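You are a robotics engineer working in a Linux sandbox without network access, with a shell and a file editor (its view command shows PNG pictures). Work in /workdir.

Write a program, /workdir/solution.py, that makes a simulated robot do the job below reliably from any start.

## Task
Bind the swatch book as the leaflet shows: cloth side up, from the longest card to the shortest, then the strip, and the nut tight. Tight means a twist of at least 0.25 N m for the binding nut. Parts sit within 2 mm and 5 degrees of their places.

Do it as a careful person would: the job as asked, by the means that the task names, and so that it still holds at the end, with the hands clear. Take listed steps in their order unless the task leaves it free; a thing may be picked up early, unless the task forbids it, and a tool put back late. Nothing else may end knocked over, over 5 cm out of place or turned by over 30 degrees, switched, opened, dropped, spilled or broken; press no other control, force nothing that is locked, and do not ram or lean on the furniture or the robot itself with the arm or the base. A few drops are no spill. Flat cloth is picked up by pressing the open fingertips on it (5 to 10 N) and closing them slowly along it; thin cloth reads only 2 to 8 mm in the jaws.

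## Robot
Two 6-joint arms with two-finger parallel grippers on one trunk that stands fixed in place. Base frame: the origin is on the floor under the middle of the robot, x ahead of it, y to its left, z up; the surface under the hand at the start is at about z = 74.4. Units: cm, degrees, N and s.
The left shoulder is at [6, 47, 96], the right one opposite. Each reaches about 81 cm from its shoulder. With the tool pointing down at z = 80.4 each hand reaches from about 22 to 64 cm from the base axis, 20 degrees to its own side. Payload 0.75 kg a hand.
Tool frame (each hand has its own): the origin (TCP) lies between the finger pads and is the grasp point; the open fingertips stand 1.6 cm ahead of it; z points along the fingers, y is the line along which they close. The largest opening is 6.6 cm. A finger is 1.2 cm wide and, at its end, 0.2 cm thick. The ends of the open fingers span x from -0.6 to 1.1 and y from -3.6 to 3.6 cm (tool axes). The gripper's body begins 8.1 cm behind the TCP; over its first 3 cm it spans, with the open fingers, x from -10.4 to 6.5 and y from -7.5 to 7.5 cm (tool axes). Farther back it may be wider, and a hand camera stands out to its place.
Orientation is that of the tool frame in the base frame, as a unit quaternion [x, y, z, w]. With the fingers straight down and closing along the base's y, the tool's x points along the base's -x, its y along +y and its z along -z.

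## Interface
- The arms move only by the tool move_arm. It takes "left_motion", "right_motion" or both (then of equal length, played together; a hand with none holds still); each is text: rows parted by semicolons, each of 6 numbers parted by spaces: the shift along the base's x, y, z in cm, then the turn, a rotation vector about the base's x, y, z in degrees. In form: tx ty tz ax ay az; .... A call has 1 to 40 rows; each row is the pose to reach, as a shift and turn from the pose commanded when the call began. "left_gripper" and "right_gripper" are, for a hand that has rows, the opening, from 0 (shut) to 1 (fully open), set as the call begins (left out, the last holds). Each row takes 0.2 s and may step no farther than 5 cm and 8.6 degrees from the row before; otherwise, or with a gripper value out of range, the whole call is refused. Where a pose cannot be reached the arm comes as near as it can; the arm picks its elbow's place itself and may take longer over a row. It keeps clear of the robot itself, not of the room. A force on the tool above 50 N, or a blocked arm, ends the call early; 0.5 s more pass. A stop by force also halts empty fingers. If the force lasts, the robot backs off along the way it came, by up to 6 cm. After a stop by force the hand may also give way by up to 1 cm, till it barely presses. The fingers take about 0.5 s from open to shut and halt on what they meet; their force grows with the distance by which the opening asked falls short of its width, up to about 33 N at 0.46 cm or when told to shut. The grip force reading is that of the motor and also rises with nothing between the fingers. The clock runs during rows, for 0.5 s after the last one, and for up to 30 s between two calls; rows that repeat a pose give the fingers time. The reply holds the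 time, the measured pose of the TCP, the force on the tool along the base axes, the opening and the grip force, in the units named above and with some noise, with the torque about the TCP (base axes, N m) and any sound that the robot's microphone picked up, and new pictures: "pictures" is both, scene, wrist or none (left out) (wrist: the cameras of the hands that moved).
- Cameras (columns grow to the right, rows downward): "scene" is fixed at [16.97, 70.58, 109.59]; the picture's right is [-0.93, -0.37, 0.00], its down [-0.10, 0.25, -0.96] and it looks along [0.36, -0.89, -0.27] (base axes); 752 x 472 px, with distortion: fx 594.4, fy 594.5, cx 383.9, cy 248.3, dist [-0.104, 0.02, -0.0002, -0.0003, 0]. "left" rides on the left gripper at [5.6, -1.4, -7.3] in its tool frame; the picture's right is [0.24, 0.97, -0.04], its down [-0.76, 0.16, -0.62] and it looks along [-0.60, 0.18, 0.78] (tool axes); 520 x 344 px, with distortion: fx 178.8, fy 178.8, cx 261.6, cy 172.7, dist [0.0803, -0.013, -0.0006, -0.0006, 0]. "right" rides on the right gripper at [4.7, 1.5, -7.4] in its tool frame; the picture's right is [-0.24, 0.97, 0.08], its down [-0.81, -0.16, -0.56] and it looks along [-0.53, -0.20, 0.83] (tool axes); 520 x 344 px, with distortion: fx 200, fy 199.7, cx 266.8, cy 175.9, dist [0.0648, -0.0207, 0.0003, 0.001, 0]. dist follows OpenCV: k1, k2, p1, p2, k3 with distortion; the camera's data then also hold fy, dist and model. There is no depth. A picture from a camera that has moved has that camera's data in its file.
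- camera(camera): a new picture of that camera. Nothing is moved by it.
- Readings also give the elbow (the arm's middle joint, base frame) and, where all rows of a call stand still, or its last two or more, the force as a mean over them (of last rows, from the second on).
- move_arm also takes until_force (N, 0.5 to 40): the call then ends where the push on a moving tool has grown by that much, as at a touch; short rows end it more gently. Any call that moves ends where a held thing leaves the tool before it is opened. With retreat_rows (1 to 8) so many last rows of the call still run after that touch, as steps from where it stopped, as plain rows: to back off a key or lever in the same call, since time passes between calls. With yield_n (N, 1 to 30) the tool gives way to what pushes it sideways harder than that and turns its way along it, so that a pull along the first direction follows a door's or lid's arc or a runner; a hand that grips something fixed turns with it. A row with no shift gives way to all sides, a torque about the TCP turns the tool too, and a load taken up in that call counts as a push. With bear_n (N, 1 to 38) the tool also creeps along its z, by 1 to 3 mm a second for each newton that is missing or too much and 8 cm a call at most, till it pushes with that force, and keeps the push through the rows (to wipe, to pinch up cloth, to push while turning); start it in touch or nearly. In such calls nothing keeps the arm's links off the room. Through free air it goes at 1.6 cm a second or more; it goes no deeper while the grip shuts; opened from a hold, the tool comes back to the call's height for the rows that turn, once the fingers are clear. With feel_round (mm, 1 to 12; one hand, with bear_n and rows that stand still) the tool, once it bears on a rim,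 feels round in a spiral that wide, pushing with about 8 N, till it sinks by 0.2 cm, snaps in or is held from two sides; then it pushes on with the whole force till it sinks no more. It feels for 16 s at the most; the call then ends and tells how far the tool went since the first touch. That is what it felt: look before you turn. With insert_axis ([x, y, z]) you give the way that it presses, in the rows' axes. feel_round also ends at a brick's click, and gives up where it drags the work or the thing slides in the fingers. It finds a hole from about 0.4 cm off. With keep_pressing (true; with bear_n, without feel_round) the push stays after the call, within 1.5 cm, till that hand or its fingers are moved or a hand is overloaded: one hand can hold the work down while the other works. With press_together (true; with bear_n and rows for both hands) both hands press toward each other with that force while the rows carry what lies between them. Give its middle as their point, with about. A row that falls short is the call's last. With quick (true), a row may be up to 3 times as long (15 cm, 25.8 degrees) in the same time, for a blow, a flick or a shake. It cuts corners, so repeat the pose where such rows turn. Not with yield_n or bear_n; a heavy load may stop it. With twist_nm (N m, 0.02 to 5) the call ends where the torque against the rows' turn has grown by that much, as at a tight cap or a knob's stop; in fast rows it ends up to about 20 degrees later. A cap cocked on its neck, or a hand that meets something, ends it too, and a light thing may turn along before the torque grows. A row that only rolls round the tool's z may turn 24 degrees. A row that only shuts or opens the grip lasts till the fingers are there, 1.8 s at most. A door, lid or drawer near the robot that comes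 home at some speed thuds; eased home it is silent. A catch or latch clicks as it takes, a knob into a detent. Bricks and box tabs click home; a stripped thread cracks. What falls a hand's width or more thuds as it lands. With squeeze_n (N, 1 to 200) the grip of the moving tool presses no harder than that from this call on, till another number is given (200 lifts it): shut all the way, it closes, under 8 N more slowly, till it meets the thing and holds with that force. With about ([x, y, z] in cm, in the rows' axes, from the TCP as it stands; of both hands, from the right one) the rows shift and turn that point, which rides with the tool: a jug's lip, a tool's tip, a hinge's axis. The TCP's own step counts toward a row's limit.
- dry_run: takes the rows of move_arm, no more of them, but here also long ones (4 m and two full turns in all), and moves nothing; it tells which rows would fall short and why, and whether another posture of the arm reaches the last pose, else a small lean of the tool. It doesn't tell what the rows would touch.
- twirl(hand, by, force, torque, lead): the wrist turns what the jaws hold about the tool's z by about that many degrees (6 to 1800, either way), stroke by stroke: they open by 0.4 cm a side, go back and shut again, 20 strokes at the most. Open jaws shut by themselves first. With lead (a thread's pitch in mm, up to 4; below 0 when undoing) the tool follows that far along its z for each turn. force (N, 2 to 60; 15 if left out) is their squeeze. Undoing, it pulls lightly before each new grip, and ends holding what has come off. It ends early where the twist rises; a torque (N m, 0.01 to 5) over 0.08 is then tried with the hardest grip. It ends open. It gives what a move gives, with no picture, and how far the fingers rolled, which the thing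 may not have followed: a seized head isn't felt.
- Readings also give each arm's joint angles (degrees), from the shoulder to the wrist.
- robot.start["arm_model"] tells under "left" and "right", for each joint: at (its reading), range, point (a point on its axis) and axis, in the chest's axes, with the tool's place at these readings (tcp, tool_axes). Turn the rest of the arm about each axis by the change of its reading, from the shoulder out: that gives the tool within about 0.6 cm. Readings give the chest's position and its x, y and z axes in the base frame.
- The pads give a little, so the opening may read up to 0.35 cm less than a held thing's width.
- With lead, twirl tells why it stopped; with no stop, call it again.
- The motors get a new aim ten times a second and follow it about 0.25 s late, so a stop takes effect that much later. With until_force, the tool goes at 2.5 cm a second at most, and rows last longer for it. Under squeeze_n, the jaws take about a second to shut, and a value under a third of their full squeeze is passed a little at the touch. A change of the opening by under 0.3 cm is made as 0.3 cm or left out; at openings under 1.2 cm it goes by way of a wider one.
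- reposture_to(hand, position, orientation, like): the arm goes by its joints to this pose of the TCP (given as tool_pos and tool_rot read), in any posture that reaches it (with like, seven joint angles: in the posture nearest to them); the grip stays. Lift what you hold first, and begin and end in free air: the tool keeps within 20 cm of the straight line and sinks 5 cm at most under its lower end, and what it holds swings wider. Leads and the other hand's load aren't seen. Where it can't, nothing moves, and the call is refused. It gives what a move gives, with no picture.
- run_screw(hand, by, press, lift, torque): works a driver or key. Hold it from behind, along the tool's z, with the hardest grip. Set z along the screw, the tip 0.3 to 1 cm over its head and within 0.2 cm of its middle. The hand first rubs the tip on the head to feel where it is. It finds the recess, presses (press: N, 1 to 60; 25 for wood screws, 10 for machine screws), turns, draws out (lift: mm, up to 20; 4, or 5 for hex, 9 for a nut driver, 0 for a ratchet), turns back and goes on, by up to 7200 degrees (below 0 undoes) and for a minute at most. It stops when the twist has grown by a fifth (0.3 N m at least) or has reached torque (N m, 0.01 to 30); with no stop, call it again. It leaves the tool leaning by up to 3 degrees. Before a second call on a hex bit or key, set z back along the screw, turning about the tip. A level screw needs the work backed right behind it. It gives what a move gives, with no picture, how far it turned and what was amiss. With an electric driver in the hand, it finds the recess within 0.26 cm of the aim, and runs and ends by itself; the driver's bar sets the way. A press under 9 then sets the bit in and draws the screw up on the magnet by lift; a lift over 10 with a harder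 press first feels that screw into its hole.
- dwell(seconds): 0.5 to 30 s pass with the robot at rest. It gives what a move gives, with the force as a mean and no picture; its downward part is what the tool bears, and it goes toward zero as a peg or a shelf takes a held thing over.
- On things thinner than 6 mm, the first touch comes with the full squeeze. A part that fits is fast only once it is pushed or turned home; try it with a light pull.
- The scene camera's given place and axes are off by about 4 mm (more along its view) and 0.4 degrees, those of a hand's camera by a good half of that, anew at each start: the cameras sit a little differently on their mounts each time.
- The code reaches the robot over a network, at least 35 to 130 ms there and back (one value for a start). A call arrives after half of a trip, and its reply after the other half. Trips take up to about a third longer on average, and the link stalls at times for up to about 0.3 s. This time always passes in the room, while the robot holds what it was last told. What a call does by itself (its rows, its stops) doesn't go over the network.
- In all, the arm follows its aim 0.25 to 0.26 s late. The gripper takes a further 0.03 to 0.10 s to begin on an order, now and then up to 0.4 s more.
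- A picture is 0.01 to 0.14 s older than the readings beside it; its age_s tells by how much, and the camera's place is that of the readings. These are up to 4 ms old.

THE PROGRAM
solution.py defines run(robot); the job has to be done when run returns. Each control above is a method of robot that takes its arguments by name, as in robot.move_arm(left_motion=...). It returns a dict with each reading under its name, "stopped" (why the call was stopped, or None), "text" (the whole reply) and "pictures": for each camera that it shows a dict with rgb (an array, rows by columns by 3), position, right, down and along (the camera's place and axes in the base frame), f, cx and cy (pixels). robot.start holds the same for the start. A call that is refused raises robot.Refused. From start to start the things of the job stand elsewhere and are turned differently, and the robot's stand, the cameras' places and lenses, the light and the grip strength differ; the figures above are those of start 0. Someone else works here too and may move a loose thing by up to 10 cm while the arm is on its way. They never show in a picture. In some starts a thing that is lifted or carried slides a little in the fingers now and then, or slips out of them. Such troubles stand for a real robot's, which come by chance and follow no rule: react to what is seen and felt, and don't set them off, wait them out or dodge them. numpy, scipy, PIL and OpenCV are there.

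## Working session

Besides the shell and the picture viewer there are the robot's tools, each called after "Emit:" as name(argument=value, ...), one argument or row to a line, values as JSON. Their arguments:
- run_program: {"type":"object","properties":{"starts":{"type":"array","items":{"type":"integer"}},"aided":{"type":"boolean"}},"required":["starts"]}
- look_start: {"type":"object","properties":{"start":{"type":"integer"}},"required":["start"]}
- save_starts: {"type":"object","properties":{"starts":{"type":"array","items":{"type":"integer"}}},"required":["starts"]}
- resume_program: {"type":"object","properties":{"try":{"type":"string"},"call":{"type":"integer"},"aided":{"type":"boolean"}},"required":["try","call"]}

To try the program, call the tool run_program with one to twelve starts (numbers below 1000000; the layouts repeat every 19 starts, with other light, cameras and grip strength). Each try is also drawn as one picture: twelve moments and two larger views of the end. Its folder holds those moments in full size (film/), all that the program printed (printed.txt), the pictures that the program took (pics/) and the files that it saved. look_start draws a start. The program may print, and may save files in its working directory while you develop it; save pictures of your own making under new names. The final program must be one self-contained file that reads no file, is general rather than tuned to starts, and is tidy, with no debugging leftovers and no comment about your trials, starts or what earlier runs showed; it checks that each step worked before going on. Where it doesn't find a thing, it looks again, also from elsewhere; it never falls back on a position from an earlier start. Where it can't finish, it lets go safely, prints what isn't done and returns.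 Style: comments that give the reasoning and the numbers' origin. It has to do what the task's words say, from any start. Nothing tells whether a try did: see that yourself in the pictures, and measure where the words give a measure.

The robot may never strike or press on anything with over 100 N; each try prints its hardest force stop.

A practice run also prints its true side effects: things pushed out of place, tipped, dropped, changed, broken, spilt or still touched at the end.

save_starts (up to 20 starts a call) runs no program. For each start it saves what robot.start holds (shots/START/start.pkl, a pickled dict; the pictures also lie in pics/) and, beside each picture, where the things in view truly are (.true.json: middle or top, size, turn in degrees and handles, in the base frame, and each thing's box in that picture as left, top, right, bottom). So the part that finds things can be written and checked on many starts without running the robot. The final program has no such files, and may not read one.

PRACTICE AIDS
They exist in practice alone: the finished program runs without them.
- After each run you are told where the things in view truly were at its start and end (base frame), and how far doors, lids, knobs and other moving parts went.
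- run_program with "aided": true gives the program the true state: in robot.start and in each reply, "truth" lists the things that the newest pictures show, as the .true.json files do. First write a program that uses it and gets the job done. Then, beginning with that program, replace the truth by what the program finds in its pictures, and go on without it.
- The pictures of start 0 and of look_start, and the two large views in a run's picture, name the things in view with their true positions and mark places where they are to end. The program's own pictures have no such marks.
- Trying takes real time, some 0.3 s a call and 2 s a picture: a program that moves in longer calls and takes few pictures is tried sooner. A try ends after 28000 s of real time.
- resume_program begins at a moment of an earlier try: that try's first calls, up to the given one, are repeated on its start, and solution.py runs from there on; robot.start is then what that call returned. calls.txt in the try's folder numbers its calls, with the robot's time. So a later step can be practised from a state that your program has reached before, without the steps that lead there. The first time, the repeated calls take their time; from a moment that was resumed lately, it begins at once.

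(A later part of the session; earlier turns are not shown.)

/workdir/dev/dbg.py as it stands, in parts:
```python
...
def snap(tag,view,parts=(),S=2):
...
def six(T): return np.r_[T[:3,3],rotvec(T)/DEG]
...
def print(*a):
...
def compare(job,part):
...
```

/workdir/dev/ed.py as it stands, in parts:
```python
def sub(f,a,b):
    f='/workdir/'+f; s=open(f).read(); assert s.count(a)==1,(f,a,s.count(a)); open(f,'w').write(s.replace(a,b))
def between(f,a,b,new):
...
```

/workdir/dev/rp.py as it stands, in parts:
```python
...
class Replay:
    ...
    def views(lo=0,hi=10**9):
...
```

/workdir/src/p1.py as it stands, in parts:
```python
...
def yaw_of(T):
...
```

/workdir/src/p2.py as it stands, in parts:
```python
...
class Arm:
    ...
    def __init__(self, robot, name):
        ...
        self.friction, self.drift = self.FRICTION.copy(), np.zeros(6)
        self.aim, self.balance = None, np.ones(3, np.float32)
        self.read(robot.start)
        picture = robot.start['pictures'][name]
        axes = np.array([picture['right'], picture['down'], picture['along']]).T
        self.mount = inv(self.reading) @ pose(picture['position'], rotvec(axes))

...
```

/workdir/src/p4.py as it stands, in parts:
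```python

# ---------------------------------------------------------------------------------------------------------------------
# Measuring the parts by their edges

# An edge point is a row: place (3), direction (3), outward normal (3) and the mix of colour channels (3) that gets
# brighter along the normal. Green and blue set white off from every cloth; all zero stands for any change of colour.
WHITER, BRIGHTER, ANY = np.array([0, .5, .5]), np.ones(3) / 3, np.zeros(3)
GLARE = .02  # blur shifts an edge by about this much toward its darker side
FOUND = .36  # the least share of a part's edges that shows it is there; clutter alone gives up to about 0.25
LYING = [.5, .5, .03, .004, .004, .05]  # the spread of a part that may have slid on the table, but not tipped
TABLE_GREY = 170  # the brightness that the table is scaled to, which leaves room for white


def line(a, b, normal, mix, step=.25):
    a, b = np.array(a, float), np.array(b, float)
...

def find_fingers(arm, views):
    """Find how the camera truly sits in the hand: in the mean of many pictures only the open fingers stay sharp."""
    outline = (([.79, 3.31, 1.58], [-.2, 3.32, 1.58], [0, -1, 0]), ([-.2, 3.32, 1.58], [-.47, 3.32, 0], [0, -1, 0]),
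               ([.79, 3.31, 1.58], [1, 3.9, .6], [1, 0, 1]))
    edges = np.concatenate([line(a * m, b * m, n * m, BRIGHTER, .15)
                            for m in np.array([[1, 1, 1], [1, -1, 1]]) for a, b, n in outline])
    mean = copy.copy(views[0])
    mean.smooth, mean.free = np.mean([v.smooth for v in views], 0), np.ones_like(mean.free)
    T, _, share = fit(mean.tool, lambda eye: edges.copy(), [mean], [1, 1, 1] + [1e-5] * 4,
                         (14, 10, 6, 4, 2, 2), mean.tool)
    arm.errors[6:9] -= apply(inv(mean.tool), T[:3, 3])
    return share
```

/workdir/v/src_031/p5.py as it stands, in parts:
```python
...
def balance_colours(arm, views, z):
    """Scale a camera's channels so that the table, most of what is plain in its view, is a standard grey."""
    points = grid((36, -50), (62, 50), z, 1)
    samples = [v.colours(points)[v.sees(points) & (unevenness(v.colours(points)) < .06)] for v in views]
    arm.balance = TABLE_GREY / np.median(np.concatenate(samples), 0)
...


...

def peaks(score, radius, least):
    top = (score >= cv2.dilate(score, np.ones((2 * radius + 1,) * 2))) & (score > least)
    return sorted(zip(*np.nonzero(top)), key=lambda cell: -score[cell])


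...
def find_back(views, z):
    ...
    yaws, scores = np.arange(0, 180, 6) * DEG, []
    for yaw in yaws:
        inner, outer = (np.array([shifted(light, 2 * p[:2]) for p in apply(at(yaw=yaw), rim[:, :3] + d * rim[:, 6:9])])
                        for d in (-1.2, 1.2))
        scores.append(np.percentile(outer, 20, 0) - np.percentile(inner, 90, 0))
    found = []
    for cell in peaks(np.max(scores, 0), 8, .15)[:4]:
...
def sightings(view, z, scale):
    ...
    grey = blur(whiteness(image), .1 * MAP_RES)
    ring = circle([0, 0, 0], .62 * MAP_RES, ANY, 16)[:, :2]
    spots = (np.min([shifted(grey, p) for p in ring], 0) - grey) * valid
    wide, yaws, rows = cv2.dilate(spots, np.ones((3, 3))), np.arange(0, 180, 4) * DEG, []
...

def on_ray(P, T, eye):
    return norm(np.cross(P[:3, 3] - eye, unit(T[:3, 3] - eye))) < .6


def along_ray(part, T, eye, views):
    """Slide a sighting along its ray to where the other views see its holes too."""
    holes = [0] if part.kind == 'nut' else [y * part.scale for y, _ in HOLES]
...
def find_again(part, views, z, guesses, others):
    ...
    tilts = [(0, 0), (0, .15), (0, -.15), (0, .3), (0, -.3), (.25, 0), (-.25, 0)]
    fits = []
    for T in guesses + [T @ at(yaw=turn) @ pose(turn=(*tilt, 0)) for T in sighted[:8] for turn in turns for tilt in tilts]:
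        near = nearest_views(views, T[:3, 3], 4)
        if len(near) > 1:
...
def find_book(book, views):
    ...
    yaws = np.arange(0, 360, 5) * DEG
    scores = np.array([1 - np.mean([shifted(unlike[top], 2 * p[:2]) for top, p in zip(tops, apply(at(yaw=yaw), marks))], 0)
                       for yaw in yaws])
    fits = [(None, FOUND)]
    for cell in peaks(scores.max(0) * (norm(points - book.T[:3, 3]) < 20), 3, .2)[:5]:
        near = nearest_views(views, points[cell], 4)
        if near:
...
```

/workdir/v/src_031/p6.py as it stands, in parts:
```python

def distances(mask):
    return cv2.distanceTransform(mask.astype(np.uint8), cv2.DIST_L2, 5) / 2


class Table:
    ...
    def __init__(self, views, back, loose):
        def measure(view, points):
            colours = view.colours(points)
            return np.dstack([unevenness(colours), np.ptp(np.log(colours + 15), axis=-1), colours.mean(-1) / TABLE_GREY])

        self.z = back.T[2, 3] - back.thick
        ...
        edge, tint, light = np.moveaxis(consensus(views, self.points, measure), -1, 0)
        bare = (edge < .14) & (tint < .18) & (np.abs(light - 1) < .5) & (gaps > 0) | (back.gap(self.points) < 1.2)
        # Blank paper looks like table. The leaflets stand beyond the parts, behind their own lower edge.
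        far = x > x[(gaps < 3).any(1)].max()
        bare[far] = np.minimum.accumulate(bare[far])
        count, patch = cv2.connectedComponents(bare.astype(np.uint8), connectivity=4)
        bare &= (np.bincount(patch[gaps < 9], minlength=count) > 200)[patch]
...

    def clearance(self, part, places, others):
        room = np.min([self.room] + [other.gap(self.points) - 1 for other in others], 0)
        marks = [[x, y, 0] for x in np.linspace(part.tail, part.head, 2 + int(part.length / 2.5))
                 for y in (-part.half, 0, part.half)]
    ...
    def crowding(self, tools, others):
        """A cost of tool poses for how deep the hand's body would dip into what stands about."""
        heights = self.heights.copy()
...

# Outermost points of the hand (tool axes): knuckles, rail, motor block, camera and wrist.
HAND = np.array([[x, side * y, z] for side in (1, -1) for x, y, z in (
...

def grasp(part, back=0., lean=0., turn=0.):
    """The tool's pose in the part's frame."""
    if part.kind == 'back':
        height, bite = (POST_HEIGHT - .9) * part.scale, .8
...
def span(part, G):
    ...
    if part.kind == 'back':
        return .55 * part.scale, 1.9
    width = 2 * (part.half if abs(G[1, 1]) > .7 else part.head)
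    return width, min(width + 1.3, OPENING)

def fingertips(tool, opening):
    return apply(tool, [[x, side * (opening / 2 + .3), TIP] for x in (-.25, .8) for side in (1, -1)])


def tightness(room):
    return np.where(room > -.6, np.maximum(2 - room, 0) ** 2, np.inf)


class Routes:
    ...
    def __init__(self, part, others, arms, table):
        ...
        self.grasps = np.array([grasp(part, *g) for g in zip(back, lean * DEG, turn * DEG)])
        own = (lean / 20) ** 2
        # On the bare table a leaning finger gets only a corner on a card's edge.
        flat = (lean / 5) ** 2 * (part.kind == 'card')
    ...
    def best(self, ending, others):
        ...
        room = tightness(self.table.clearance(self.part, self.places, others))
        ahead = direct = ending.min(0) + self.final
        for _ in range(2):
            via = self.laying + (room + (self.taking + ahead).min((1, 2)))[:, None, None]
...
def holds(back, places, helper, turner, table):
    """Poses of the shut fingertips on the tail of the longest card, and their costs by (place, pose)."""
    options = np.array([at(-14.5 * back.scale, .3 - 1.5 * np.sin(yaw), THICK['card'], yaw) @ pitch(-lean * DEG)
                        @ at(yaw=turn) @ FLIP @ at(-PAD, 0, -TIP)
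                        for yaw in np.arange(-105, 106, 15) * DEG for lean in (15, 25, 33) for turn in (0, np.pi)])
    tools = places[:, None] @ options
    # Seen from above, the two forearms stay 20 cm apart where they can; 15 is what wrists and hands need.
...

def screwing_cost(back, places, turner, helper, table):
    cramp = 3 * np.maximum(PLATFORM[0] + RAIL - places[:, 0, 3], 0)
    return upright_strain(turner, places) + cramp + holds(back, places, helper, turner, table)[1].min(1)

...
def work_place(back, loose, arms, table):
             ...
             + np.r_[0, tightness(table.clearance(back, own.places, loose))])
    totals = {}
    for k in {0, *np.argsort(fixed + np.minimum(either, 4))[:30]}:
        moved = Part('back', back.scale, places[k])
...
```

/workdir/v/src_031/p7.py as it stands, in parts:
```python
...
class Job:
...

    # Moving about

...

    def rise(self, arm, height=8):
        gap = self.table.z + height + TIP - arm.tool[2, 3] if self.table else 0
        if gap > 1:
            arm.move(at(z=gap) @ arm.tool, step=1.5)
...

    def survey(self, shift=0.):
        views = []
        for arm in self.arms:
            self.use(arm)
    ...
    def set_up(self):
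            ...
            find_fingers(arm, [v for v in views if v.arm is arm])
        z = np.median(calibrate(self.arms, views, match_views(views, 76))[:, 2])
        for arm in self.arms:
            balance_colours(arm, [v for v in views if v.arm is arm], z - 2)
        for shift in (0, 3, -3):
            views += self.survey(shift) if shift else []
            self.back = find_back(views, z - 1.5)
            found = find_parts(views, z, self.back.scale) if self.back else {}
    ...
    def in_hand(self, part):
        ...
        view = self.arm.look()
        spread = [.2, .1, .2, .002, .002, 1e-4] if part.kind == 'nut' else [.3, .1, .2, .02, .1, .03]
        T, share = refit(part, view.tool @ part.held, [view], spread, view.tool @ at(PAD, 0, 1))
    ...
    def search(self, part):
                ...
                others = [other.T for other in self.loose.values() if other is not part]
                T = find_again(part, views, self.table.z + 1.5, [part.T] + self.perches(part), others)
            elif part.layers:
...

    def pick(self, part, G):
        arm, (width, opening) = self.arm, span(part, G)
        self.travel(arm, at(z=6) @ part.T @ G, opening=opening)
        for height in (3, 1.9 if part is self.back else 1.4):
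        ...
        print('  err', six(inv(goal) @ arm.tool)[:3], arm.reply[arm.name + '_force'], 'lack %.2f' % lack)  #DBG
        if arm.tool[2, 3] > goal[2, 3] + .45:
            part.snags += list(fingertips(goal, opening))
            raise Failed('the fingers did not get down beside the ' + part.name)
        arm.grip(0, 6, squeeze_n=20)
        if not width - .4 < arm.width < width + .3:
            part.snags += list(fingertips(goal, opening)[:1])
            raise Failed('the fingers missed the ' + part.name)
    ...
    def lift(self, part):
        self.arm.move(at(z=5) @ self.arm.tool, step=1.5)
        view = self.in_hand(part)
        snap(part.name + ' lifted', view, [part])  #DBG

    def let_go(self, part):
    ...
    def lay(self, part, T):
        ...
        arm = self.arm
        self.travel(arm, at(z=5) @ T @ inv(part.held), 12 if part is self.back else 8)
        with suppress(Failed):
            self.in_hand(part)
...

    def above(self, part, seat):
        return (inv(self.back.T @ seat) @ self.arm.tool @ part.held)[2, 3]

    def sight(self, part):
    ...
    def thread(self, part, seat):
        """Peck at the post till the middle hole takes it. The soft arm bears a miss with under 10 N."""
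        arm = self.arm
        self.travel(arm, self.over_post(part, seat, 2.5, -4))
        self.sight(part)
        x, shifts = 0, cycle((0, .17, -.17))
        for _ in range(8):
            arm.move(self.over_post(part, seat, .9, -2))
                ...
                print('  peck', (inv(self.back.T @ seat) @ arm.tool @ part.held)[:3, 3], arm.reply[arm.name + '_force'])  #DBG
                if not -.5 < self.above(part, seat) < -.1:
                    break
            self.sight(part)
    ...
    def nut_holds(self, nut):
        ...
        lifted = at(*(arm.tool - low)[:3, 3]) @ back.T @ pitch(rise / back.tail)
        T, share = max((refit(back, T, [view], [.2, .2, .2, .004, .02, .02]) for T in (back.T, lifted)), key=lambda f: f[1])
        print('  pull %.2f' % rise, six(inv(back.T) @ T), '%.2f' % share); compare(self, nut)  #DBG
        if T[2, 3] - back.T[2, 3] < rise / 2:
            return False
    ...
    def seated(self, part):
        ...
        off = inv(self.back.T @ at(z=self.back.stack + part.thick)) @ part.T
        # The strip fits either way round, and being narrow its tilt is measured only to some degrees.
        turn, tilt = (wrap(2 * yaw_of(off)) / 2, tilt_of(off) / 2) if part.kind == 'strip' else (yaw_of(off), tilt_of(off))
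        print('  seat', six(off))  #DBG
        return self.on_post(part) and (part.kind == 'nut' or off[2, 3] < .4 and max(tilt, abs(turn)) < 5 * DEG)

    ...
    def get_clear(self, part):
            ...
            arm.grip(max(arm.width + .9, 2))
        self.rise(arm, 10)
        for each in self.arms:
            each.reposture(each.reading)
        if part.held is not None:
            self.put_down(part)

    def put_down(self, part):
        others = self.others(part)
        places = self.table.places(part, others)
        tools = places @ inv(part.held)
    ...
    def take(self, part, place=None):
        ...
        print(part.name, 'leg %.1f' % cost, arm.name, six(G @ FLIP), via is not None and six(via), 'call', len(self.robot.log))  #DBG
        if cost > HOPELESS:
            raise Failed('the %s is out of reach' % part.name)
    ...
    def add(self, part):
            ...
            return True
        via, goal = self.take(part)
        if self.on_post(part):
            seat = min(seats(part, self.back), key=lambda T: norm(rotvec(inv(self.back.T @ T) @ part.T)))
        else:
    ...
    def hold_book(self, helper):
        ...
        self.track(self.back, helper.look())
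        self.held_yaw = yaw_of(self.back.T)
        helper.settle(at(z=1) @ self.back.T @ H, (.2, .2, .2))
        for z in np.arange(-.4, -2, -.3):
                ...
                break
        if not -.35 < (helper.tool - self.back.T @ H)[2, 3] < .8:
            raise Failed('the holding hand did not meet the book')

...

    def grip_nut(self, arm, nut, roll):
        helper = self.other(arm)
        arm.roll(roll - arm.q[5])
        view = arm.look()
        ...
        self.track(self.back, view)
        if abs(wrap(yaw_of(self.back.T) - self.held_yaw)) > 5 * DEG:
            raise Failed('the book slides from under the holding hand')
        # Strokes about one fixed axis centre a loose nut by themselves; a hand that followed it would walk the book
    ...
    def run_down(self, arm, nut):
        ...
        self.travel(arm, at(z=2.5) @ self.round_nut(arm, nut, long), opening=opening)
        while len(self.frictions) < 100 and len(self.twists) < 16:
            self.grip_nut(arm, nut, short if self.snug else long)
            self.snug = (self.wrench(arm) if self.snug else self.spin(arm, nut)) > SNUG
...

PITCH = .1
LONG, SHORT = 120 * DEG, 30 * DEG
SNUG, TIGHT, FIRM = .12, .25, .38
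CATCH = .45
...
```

```bash
cd /workdir/dev && head -8 ../src/p5.py; tail -4 ../src/p4.py; python3 - <<'E'
from ed import *
f='src/p4.py'
s=open('/workdir/'+f).read()
s=s[:s.index("def find_fingers")]+'''def find_fingers(arm, views):
    """Find how the camera truly sits in the hand: in the mean of many pictures only the open fingers stay sharp."""
    # Three edges of an open fingertip, as the camera sees it: from, to and outward normal (tool axes).
    outline = (([.79, 3.31, 1.58], [-.2, 3.32, 1.58], [0, -1, 0]), ([-.2, 3.32, 1.58], [-.47, 3.32, 0], [0, -1, 0]),
               ([.79, 3.31, 1.58], [1, 3.9, .6], [1, 0, 1]))
    edges = np.concatenate([line(a * m, b * m, n * m, BRIGHTER, .15)
                            for m in np.array([[1, 1, 1], [1, -1, 1]]) for a, b, n in outline])
    mean = copy.copy(views[0])
    mean.smooth, mean.free = np.mean([v.smooth for v in views], 0), np.ones_like(mean.free)
    T = fit(mean.tool, lambda eye: edges.copy(), [mean], [1, 1, 1] + [1e-5] * 4, (14, 10, 6, 4, 2, 2), mean.tool)[0]
    arm.errors[6:9] -= apply(inv(mean.tool), T[:3, 3])
'''
open('/workdir/'+f,'w').write(s)
sub(f,"TABLE_GREY = 170  # the brightness that the table is scaled to, which leaves room for white\n","")
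f='src/p5.py'
sub(f,"\n\nTABLE_GREY = 170\n",'''

# ---------------------------------------------------------------------------------------------------------------------
# Finding the parts. Brightness is compared by its logarithm, so that the thresholds are ratios and hold in any light.

TABLE_GREY = 170  # the brightness that the table is scaled to, which leaves room for white
''')
sub(f,"    points = grid((36, -50), (62, 50), z, 1)\n","    points = grid((36, -50), (62, 50), z, 1)  # the outer part of the reach, past the table's near edge\n")
sub(f,"def peaks(score, radius, least):\n",'def peaks(score, radius, least):\n    """The cells of a map\'s local maxima, the highest first."""\n')
sub(f,"    for yaw in yaws:\n        inner, outer = (np.array([shifted(light, 2 * p[:2]) for p in apply(at(yaw=yaw), rim[:, :3] + d * rim[:, 6:9])])\n                        for d in (-1.2, 1.2))\n",
"    for yaw in yaws:\n        # Probes 1.2 cm inside and outside the rim allow for the kit's scale and the steps of the turn.\n        probes = [apply(at(yaw=yaw), rim[:, :3] + d * rim[:, 6:9]) for d in (-1.2, 1.2)]\n        inner, outer = ([shifted(light, 2 * p[:2]) for p in ring] for ring in probes)\n")
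sub(f,"    ring = circle([0, 0, 0], .62 * MAP_RES, ANY, 16)[:, :2]\n","    ring = circle([0, 0, 0], .62 * MAP_RES, ANY, 16)[:, :2]  # clear of the hole, and well within the part\n")
sub(f,"def on_ray(P, T, eye):\n",'def on_ray(P, T, eye):\n    """Whether a pose P lies on the line of sight to T, within a hole\'s width."""\n')
sub(f,'''    """Slide a sighting along its ray to where the other views see its holes too."""''','''    """Slide a sighting along its ray, from the table to the post's height, to where other views see its holes too."""''')
between(f,"    fits = []\n    for T in guesses +","        near = nearest_views(views, T[:3, 3], 4)",'''    variants = [T @ at(yaw=turn) @ pose(turn=(*tilt, 0)) for T in sighted[:8] for turn in turns for tilt in tilts]
    fits = []
    for T in guesses + variants:
''')
between(f,"    scores = np.array([1 - np.mean([shifted(unlike","    fits = [(None, FOUND)]",'''    scores = 1 - np.array([np.mean([shifted(unlike[top], 2 * p[:2]) for top, p in zip(tops, turned)], 0)
                           for turned in (apply(at(yaw=yaw), marks) for yaw in yaws)])
''')
sub(f,"    fits = [(None, FOUND)]\n","    fits = [(None, FOUND)]\n    # Things are moved by up to 10 cm, and a turn may carry the post as far again.\n")
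sub(f,"\n\nFOUND = .36\nLYING = [.5, .5, .03, .004, .004, .05]\n","")

f='src/p6.py'
sub(f,"\n\ndef distances(mask):\n",'''

# ---------------------------------------------------------------------------------------------------------------------
# Planning. Costs are on the scale of Arm.strain, where 3 is a pose at the very end of the reach.

REGRASP = 4  # laying a part down and taking it anew is a little worse than such a pose
UNREACHABLE = 60  # a pose more than 1 cm beyond the reach


def distances(mask):
    """For each cell of a map with 2 cells per cm, the distance to the nearest cell outside the mask."""
''')
sub(f,"            return np.dstack([unevenness(colours), np.ptp(np.log(colours + 15), axis=-1), colours.mean(-1) / TABLE_GREY])\n",
"            return np.dstack([unevenness(colours), np.ptp(np.log(colours + 15), axis=-1), colours.mean(-1)])\n")
sub(f,"        bare = (edge < .14) & (tint < .18) & (np.abs(light - 1) < .5) & (gaps > 0) | (back.gap(self.points) < 1.2)\n",
"        # Bare table is plain and grey, in light or shadow, and there is some under the back.\n        bare = (edge < .14) & (tint < .18) & (np.abs(light / TABLE_GREY - 1) < .5) & (gaps > 0)\n        bare |= back.gap(self.points) < 1.2\n")
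sub(f,"        count, patch = cv2","        # Grey floor looks like it too, so only patches with 50 square cm near the parts count.\n        count, patch = cv2")
sub(f,"    def clearance(self, part, places, others):\n",'    def clearance(self, part, places, others):\n        """The least room round a part at each of these places."""\n')
sub(f,'''        """A cost of tool poses for how deep the hand's body would dip into what stands about."""''','''        """A cost of tool poses for how deep the hand's body would dip into what stands about, or into the platform."""''')
between(f,"# Outermost points of the hand","def grasp(","")
sub(f,'''    """The tool's pose in the part's frame."""
''','''    """The tool's pose in the part's frame: `back` behind the holes, leaning and turned.

    The back is taken by its post, above the pins, and the others by their edges. The fingertips reach `bite` past the
    middle of what they hold: with strip and nut so little that they stay off the table, also when leaning.
    """
''')
sub(f,"        return .55 * part.scale, 1.9\n","        return POST_WIDTH * part.scale, 1.9\n")
sub(f,"def fingertips(tool, opening):\n",'def fingertips(tool, opening):\n    """The outer corners of both fingertips."""\n')
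sub(f,"def tightness(room):\n",'def tightness(room):\n    """A cost of having less than 2 cm of room. The maps draw things up to 0.6 cm too large, so that much may lack."""\n')
sub(f,"        own = (lean / 20) ** 2\n","        own = (lean / 20) ** 2  # an upright grasp is the surest\n")
sub(f,"        ahead = direct = ending.min(0) + self.final\n","        # Work backward from the end, through up to two stops.\n        ahead = direct = ending.min(0) + self.final\n")
sub(f,'''    """Poses of the shut fingertips on the tail of the longest card, and their costs by (place, pose)."""
''','''    """Poses of the shut fingertips on the tail of the longest card, and their costs by (place, pose).

    The hand leans away from the nut. It stands a little to that side of the tail which the nut's turning draws away.
    """
''')
sub(f,"def screwing_cost(back, places, turner, helper, table):\n",'def screwing_cost(back, places, turner, helper, table):\n    """Costs of tightening the nut at these places of the book."""\n')
sub(f,"    totals = {}\n","    # Planning all routes is slow, so it is done only for the present place and the 30 that promise most.\n    totals = {}\n")
E
awk 'length>120{print FILENAME": "FNR}' ../src/p[1-6].py
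```

```text
TABLE_GREY = 170


def unevenness(colours):
    return cv2.morphologyEx(np.log(colours + 15), cv2.MORPH_GRADIENT, np.ones((3, 3))).max(-1)

    T, _, share = fit(mean.tool, lambda eye: edges.copy(), [mean], [1, 1, 1] + [1e-5] * 4,
                         (14, 10, 6, 4, 2, 2), mean.tool)
    arm.errors[6:9] -= apply(inv(mean.tool), T[:3, 3])
    return share
```

```bash
cd /workdir/dev && python3 - <<'E'
from ed import *
f='src/p7.py'
between(f,"\n\nORDER = ","    # Moving about",'''

# ---------------------------------------------------------------------------------------------------------------------
# The job

# Poses (x, y, z, turn, lean) from which the left hand sees its half of the reach; the right hand's are mirrored. The
# last three are lower and turned, which tells the errors of the wrist's joints apart.
SURVEY = ((26, 36, 96, 0, 0), (40, 38, 96, 0, 0), (49, 26, 96, 0, 12), (46, 10, 95, -15, 15), (36, 0, 94, 0, 0),
          (24, 10, 94, 0, 0), (38, 14, 88, 60, 15), (36, 18, 88, -80, -15), (40, 20, 89, -160, 0))
SQUEEZE = 20  # enough to carry the longest card level by its head
# Twists of the nut: clear of the torque's noise of 0.04; what the task asks for; and that with half as much to spare.
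SNUG, TIGHT, FIRM = .12, .25, .38
LONG, SHORT = 120 * DEG, 30 * DEG  # strokes for a loose nut and for a snug one
HOLD_FORCE = 14  # FIRM needs 2.6 N of friction at the tail: a push of 9 N with poor pads, and 5 N lost in the joints


class Job:
    def __init__(self, robot):
        self.robot = robot
        self.arms = [Arm(robot, name) for name in ('right', 'left')]
        self.arm = self.arms[0]  # the one at work
        self.back, self.table = None, None
        self.loose = {}  # the parts not yet on the book, by name
        self.undone = ORDER + ['tightening']
        # Of the nut: whether its last stroke met a twist, the torques while it ran freely, and the twists after that.
        self.snug, self.frictions, self.twists = False, [], []

''')
sub(f,"    def rise(self, arm, height=8):\n",'    def rise(self, arm, height=8):\n        """Bring the fingertips to a height over the table. At 8 cm a sagging card still clears the post."""\n')
sub(f,"    def survey(self, shift=0.):\n",'    def survey(self, shift=0.):\n        """Pictures of the whole table. A shift gives other points of view."""\n')
sub(f,'''        z = np.median(calibrate(self.arms, views, match_views(views, 76))[:, 2])
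''','''        # Most features are on the cards and their rests, so that is the median height.
        z = np.median(calibrate(self.arms, views, match_views(views, TABLE_GUESS + REST))[:, 2])
''')
sub(f,"if v.arm is arm], z - 2)","if v.arm is arm], z - REST - THICK['card'])")
sub(f,"find_back(views, z - 1.5)","find_back(views, z - REST)")
sub(f,"self.table.z + 1.5, [part.T]","self.table.z + REST, [part.T]")
sub(f,"        spread = [.2, .1, .2, .002, .002, 1e-4] if","        # Between the pads it can slide along x and z and swing about y. The nut is too small to show a tilt.\n        spread = [.2, .1, .2, .002, .002, 1e-4] if")
sub(f,"    def pick(self, part, G):\n",'    def pick(self, part, G):\n        """Come down on a part in steps, measuring it anew at each, and shut the fingers on it."""\n')
sub(f,"        if arm.tool[2, 3] > goal[2, 3] + .45:\n","        if arm.tool[2, 3] > goal[2, 3] + .45:  # more than the arm ever trails in free air\n")
sub(f,"        arm.grip(0, 6, squeeze_n=20)\n        if not width - .4 < arm.width < width + .3:\n","        arm.grip(0, 6, squeeze_n=SQUEEZE)\n        if not width - .4 < arm.width < width + .3:  # the pads give by up to 0.35 cm\n")
sub(f,'''        view = self.in_hand(part)
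        snap(part.name + ' lifted', view, [part])  #DBG
''','''        self.in_hand(part)
        snap(part.name + ' lifted', View(self.arm, self.arm.reply['pictures'][self.arm.name]), [part])  #DBG
''')
sub(f,"12 if part is self.back else 8)\n","12 if part is self.back else 8)  # the back's tail hangs low\n")
sub(f,"    def above(self, part, seat):\n",'    def above(self, part, seat):\n        """How far the held part\'s underside is over the tip of the post."""\n')
sub(f,'''        """Peck at the post till the middle hole takes it. The soft arm bears a miss with under 10 N."""
''','''        """Peck at the post till the middle hole takes it. The soft arm bears a miss with under 10 N.

        Force readings are too coarse to feel a miss, but the height tells it. Before each peck the part is held 2 cm
        short of the post, where it doesn't hide the book's head.
        """
''')
sub(f,"                if not -.5 < self.above(part, seat) < -.1:\n","                if not -.5 < self.above(part, seat) < -.1:  # plainly on, or plainly not\n")
sub(f,'''        T, share = max((refit(back, T, [view], [.2, .2, .2, .004, .02, .02]) for T in (back.T, lifted)), key=lambda f: f[1])
        print('  pull %.2f' % rise, six(inv(back.T) @ T), '%.2f' % share); compare(self, nut)  #DBG
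''','''        fits = [refit(back, T, [view], [.2, .2, .2, .004, .02, .02]) for T in (back.T, lifted)]
        T = max(fits, key=lambda f: f[1])[0]
        print('  pull %.2f' % rise, six(inv(back.T) @ T), np.array([f[1] for f in fits])); compare(self, nut)  #DBG
''')
sub(f,'''        # The strip fits either way round, and being narrow its tilt is measured only to some degrees.
        turn, tilt = (wrap(2 * yaw_of(off)) / 2, tilt_of(off) / 2) if part.kind == 'strip' else (yaw_of(off), tilt_of(off))
        print('  seat', six(off))  #DBG
''','''        turn, tilt = yaw_of(off), tilt_of(off)
        if part.kind == 'strip':
            # It fits either way round, and being narrow its tilt is measured only to some degrees.
            turn, tilt = wrap(2 * turn) / 2, tilt / 2
        print('  seat', six(off))  #DBG
        # The height may be off by the task's 2 mm and 2 mm of measuring.
''')
sub(f,"        self.rise(arm, 10)\n        for each in self.arms:\n","        self.rise(arm, 10)\n        # A stop leaves the aims uncertain.\n        for each in self.arms:\n")
sub(f,"    def put_down(self, part):\n",'    def put_down(self, part):\n        """Lay a held part on a near and roomy place."""\n')
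sub(f,"        if cost > HOPELESS:","        if cost > UNREACHABLE:")
sub(f,"        via, goal = self.take(part)\n        if self.on_post(part):\n","        via, goal = self.take(part)\n        if self.on_post(part):  # it hangs there askew and needs only to be lowered\n")
sub(f,"        self.held_yaw = yaw_of(self.back.T)\n","")
sub(f,"        if not -.35 < (helper.tool - self.back.T @ H)[2, 3] < .8:\n","        # The table would be 0.7 cm lower.\n        if not -.25 < (helper.tool - self.back.T @ H)[2, 3] < .8:\n")
sub(f,'''        if abs(wrap(yaw_of(self.back.T) - self.held_yaw)) > 5 * DEG:
''','''        print('  holder', apply(inv(self.back.T) @ helper.tool, [PAD, 0, TIP]))  #DBG
        if abs(apply(inv(self.back.T) @ helper.tool, [PAD, 0, TIP])[1]) > HALF * self.back.scale - .2:
''')
sub(f,"    def grip_nut(self, arm, nut, roll):\n",'    def grip_nut(self, arm, nut, roll):\n        """Roll the open hand back, see that the book is still held, and take the nut with the hardest grip."""\n')
sub(f,"        while len(self.frictions) < 100 and len(self.twists) < 16:\n","        # The thread has room for about 7 turns. The limits allow for several times the strokes that those take.\n        while len(self.frictions) < 100 and len(self.twists) < 16:\n")
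s=open('/workdir/'+f).read()
s=s[:s.index("\n\nPITCH = .1")]+'''
    def withdraw(self):
        """Put down whatever is still held and take both hands away."""
        for part in self.others(None):
            if part.held is not None:
                with suppress(Failed, self.robot.Refused):
                    self.get_clear(part)
        for arm in (self.arm, self.other(self.arm)):
            with suppress(Failed, self.robot.Refused):
                self.park(arm)


def run(robot):
    job = Job(robot)
    try:
        job.run()
        print('The swatch book is bound.')
    except Exception as error:  # whatever it was, the hands must still let go safely
        if not isinstance(error, (Hopeless, Failed, robot.Refused)): import traceback; print(traceback.format_exc())  #DBG
        print('Stopped: %s. Not done: %s.' % (error, ', '.join(job.undone)))
    job.withdraw()
'''
open('/workdir/'+f,'w').write(s)
E
cd .. && cat > dev/final.sh <<'E'
cd /workdir; cat src/p*.py | grep -v '#DBG$' > final.py; awk 'length>120{print "long line "FNR}' final.py; python3 -c "
import ast,builtins
t=ast.parse(open('final.py').read())
st={n.id for n in ast.walk(t) if isinstance(n,ast.Name) and isinstance(n.ctx,ast.Store)}|{n.name for n in ast.walk(t) if isinstance(n,(ast.FunctionDef,ast.ClassDef))}|{n.arg for n in ast.walk(t) if isinstance(n,ast.arg)}|{(a.asname or a.name) for n in ast.walk(t) if isinstance(n,(ast.Import,ast.ImportFrom)) for a in n.names}|{n.name for n in ast.walk(t) if isinstance(n,ast.ExceptHandler) and n.name}
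ld={n.id for n in ast.walk(t) if isinstance(n,ast.Name) and isinstance(n.ctx,ast.Load)}
at={n.attr for n in ast.walk(t) if isinstance(n,ast.Attribute) and isinstance(n.ctx,ast.Load)}
print('undefined',ld-st-set(dir(builtins)),'unused',st-ld-at)
for f in ast.walk(t):
    if isinstance(f,ast.FunctionDef):
        s={n.id for n in ast.walk(f) if isinstance(n,ast.Name) and isinstance(n.ctx,ast.Store)}|{a.arg for a in f.args.args}; l={n.id for n in ast.walk(f) if isinstance(n,ast.Name) and isinstance(n.ctx,ast.Load)}
        if s-l-{'_','self'}: print(f.name,'unused',s-l-{'_','self'})
"; wc -l final.py
E
sh dev/final.sh; cat dev/t_find.py | head -30; sh dev/mk.sh
```

```text
undefined set() unused {'_'}
1667 final.py
from sv import *
for k in range(int(sys.argv[1]),19,2):
    A,V,T,P=load(k); z=np.median(P[:,2]); t0=time.time()
    for a in A: balance_colours(a,[v for v in V if v.arm is a],z-2)
    back=find_back(V,z-1.5); parts=find_parts(V,z,back.scale); parts['back']=back; back.merit=0
    print(k,[round(float(parts[t.name].merit),2) if t.name in parts and norm(parts[t.name].T[:3,3]-t.T[:3,3])<.9 and (t.kind not in('card','back') or parts[t.name].T[:3,0]@t.T[:3,0]>.99) else t.name+' WRONG' for t in T.values()],'%.0fs'%(time.time()-t0))
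```

```bash
cd /workdir/dev && python3 - <<'E'
from ed import *
sub('src/p2.py','''        self.aim, self.balance = None, np.ones(3, np.float32)
        self.read(robot.start)
''','''        self.read(robot.start)
        self.aim, self.balance = self.reading, np.ones(3, np.float32)
''')
E
sh mk.sh; (python3 t_find.py 0 > /tmp/f0.txt 2>&1 &  python3 t_find.py 1 > /tmp/f1.txt 2>&1; wait); cat /tmp/f0.txt /tmp/f1.txt | cut -c1-120
```

```text
back [(0.22, np.float64(1.029))]
0 [0.0, 1.16, 1.0, 1.06, 1.08, 1.1, 1.25, 0.88, 0.89] 12s
back [(0.15, np.float64(0.978))]
2 [0.0, 1.02, 0.97, 1.08, 1.13, 0.95, 1.11, 0.88, 0.8] 14s
back [(0.19, np.float64(0.948))]
4 [0.0, 0.99, 0.97, 1.08, 1.1, 0.98, 1.17, 0.9, 0.94] 14s
back [(0.29, np.float64(1.06))]
6 [0.0, 0.97, 0.9, 0.98, 0.99, 1.14, 1.17, 0.95, 0.91] 13s
back [(0.23, np.float64(0.961))]
8 [0.0, 1.14, 1.03, 1.05, 1.1, 0.98, 1.25, 0.97, 0.86] 14s
back [(0.23, np.float64(0.986))]
10 [0.0, 1.02, 0.93, 0.97, 1.08, 0.87, 1.16, 0.92, 0.79] 12s
back [(0.24, np.float64(0.973))]
12 [0.0, 1.05, 0.7, 0.83, 1.02, 0.87, 1.18, 0.89, 0.83] 12s
back [(0.19, np.float64(1.053))]
14 [0.0, 0.91, 0.82, 1.06, 0.98, 0.99, 1.1, 0.93, 0.88] 13s
back [(0.31, np.float64(0.945))]
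16 [0.0, 1.06, 0.87, 1.1, 1.12, 0.99, 1.25, 0.86, 0.82] 16s
back [(0.15, np.float64(1.06))]
18 [0.0, 1.02, 0.92, 0.97, 1.02, 1.01, 1.19, 0.95, 0.89] 12s
back [(0.22, np.float64(0.977))]
1 [0.0, 1.11, 0.9, 1.01, 1.09, 0.98, 1.28, 0.92, 0.69] 18s
back [(0.17, np.float64(1.037))]
3 [0.0, 1.08, 0.79, 1.09, 1.07, 0.87, 1.2, 0.85, 0.81] 11s
back [(0.32, np.float64(1.064))]
5 [0.0, 1.01, 1.09, 1.14, 1.09, 0.95, 1.23, 0.94, 0.88] 13s
back [(0.19, np.float64(1.018))]
7 [0.0, 0.97, 0.89, 0.99, 1.06, 0.66, 1.17, 0.81, 0.76] 13s
back [(0.22, np.float64(0.926))]
9 [0.0, 1.15, 0.94, 1.09, 1.13, 1.15, 1.21, 0.93, 0.82] 18s
back [(0.3, np.float64(1.051))]
11 [0.0, 1.15, 1.0, 1.08, 1.13, 1.05, 1.22, 0.89, 0.88] 24s
back [(0.15, np.float64(0.928))]
13 [0.0, 0.89, 0.88, 0.79, 0.98, 0.85, 1.19, 0.93, 0.93] 12s
back [(0.23, np.float64(0.929))]
15 [0.0, 0.99, 0.88, 1.1, 1.13, 0.69, 1.2, 0.91, 0.87] 14s
back [(0.18, np.float64(1.067))]
17 [0.0, 1.15, 0.97, 0.92, 1.18, 0.85, 1.27, 0.86, 0.87] 12s
```

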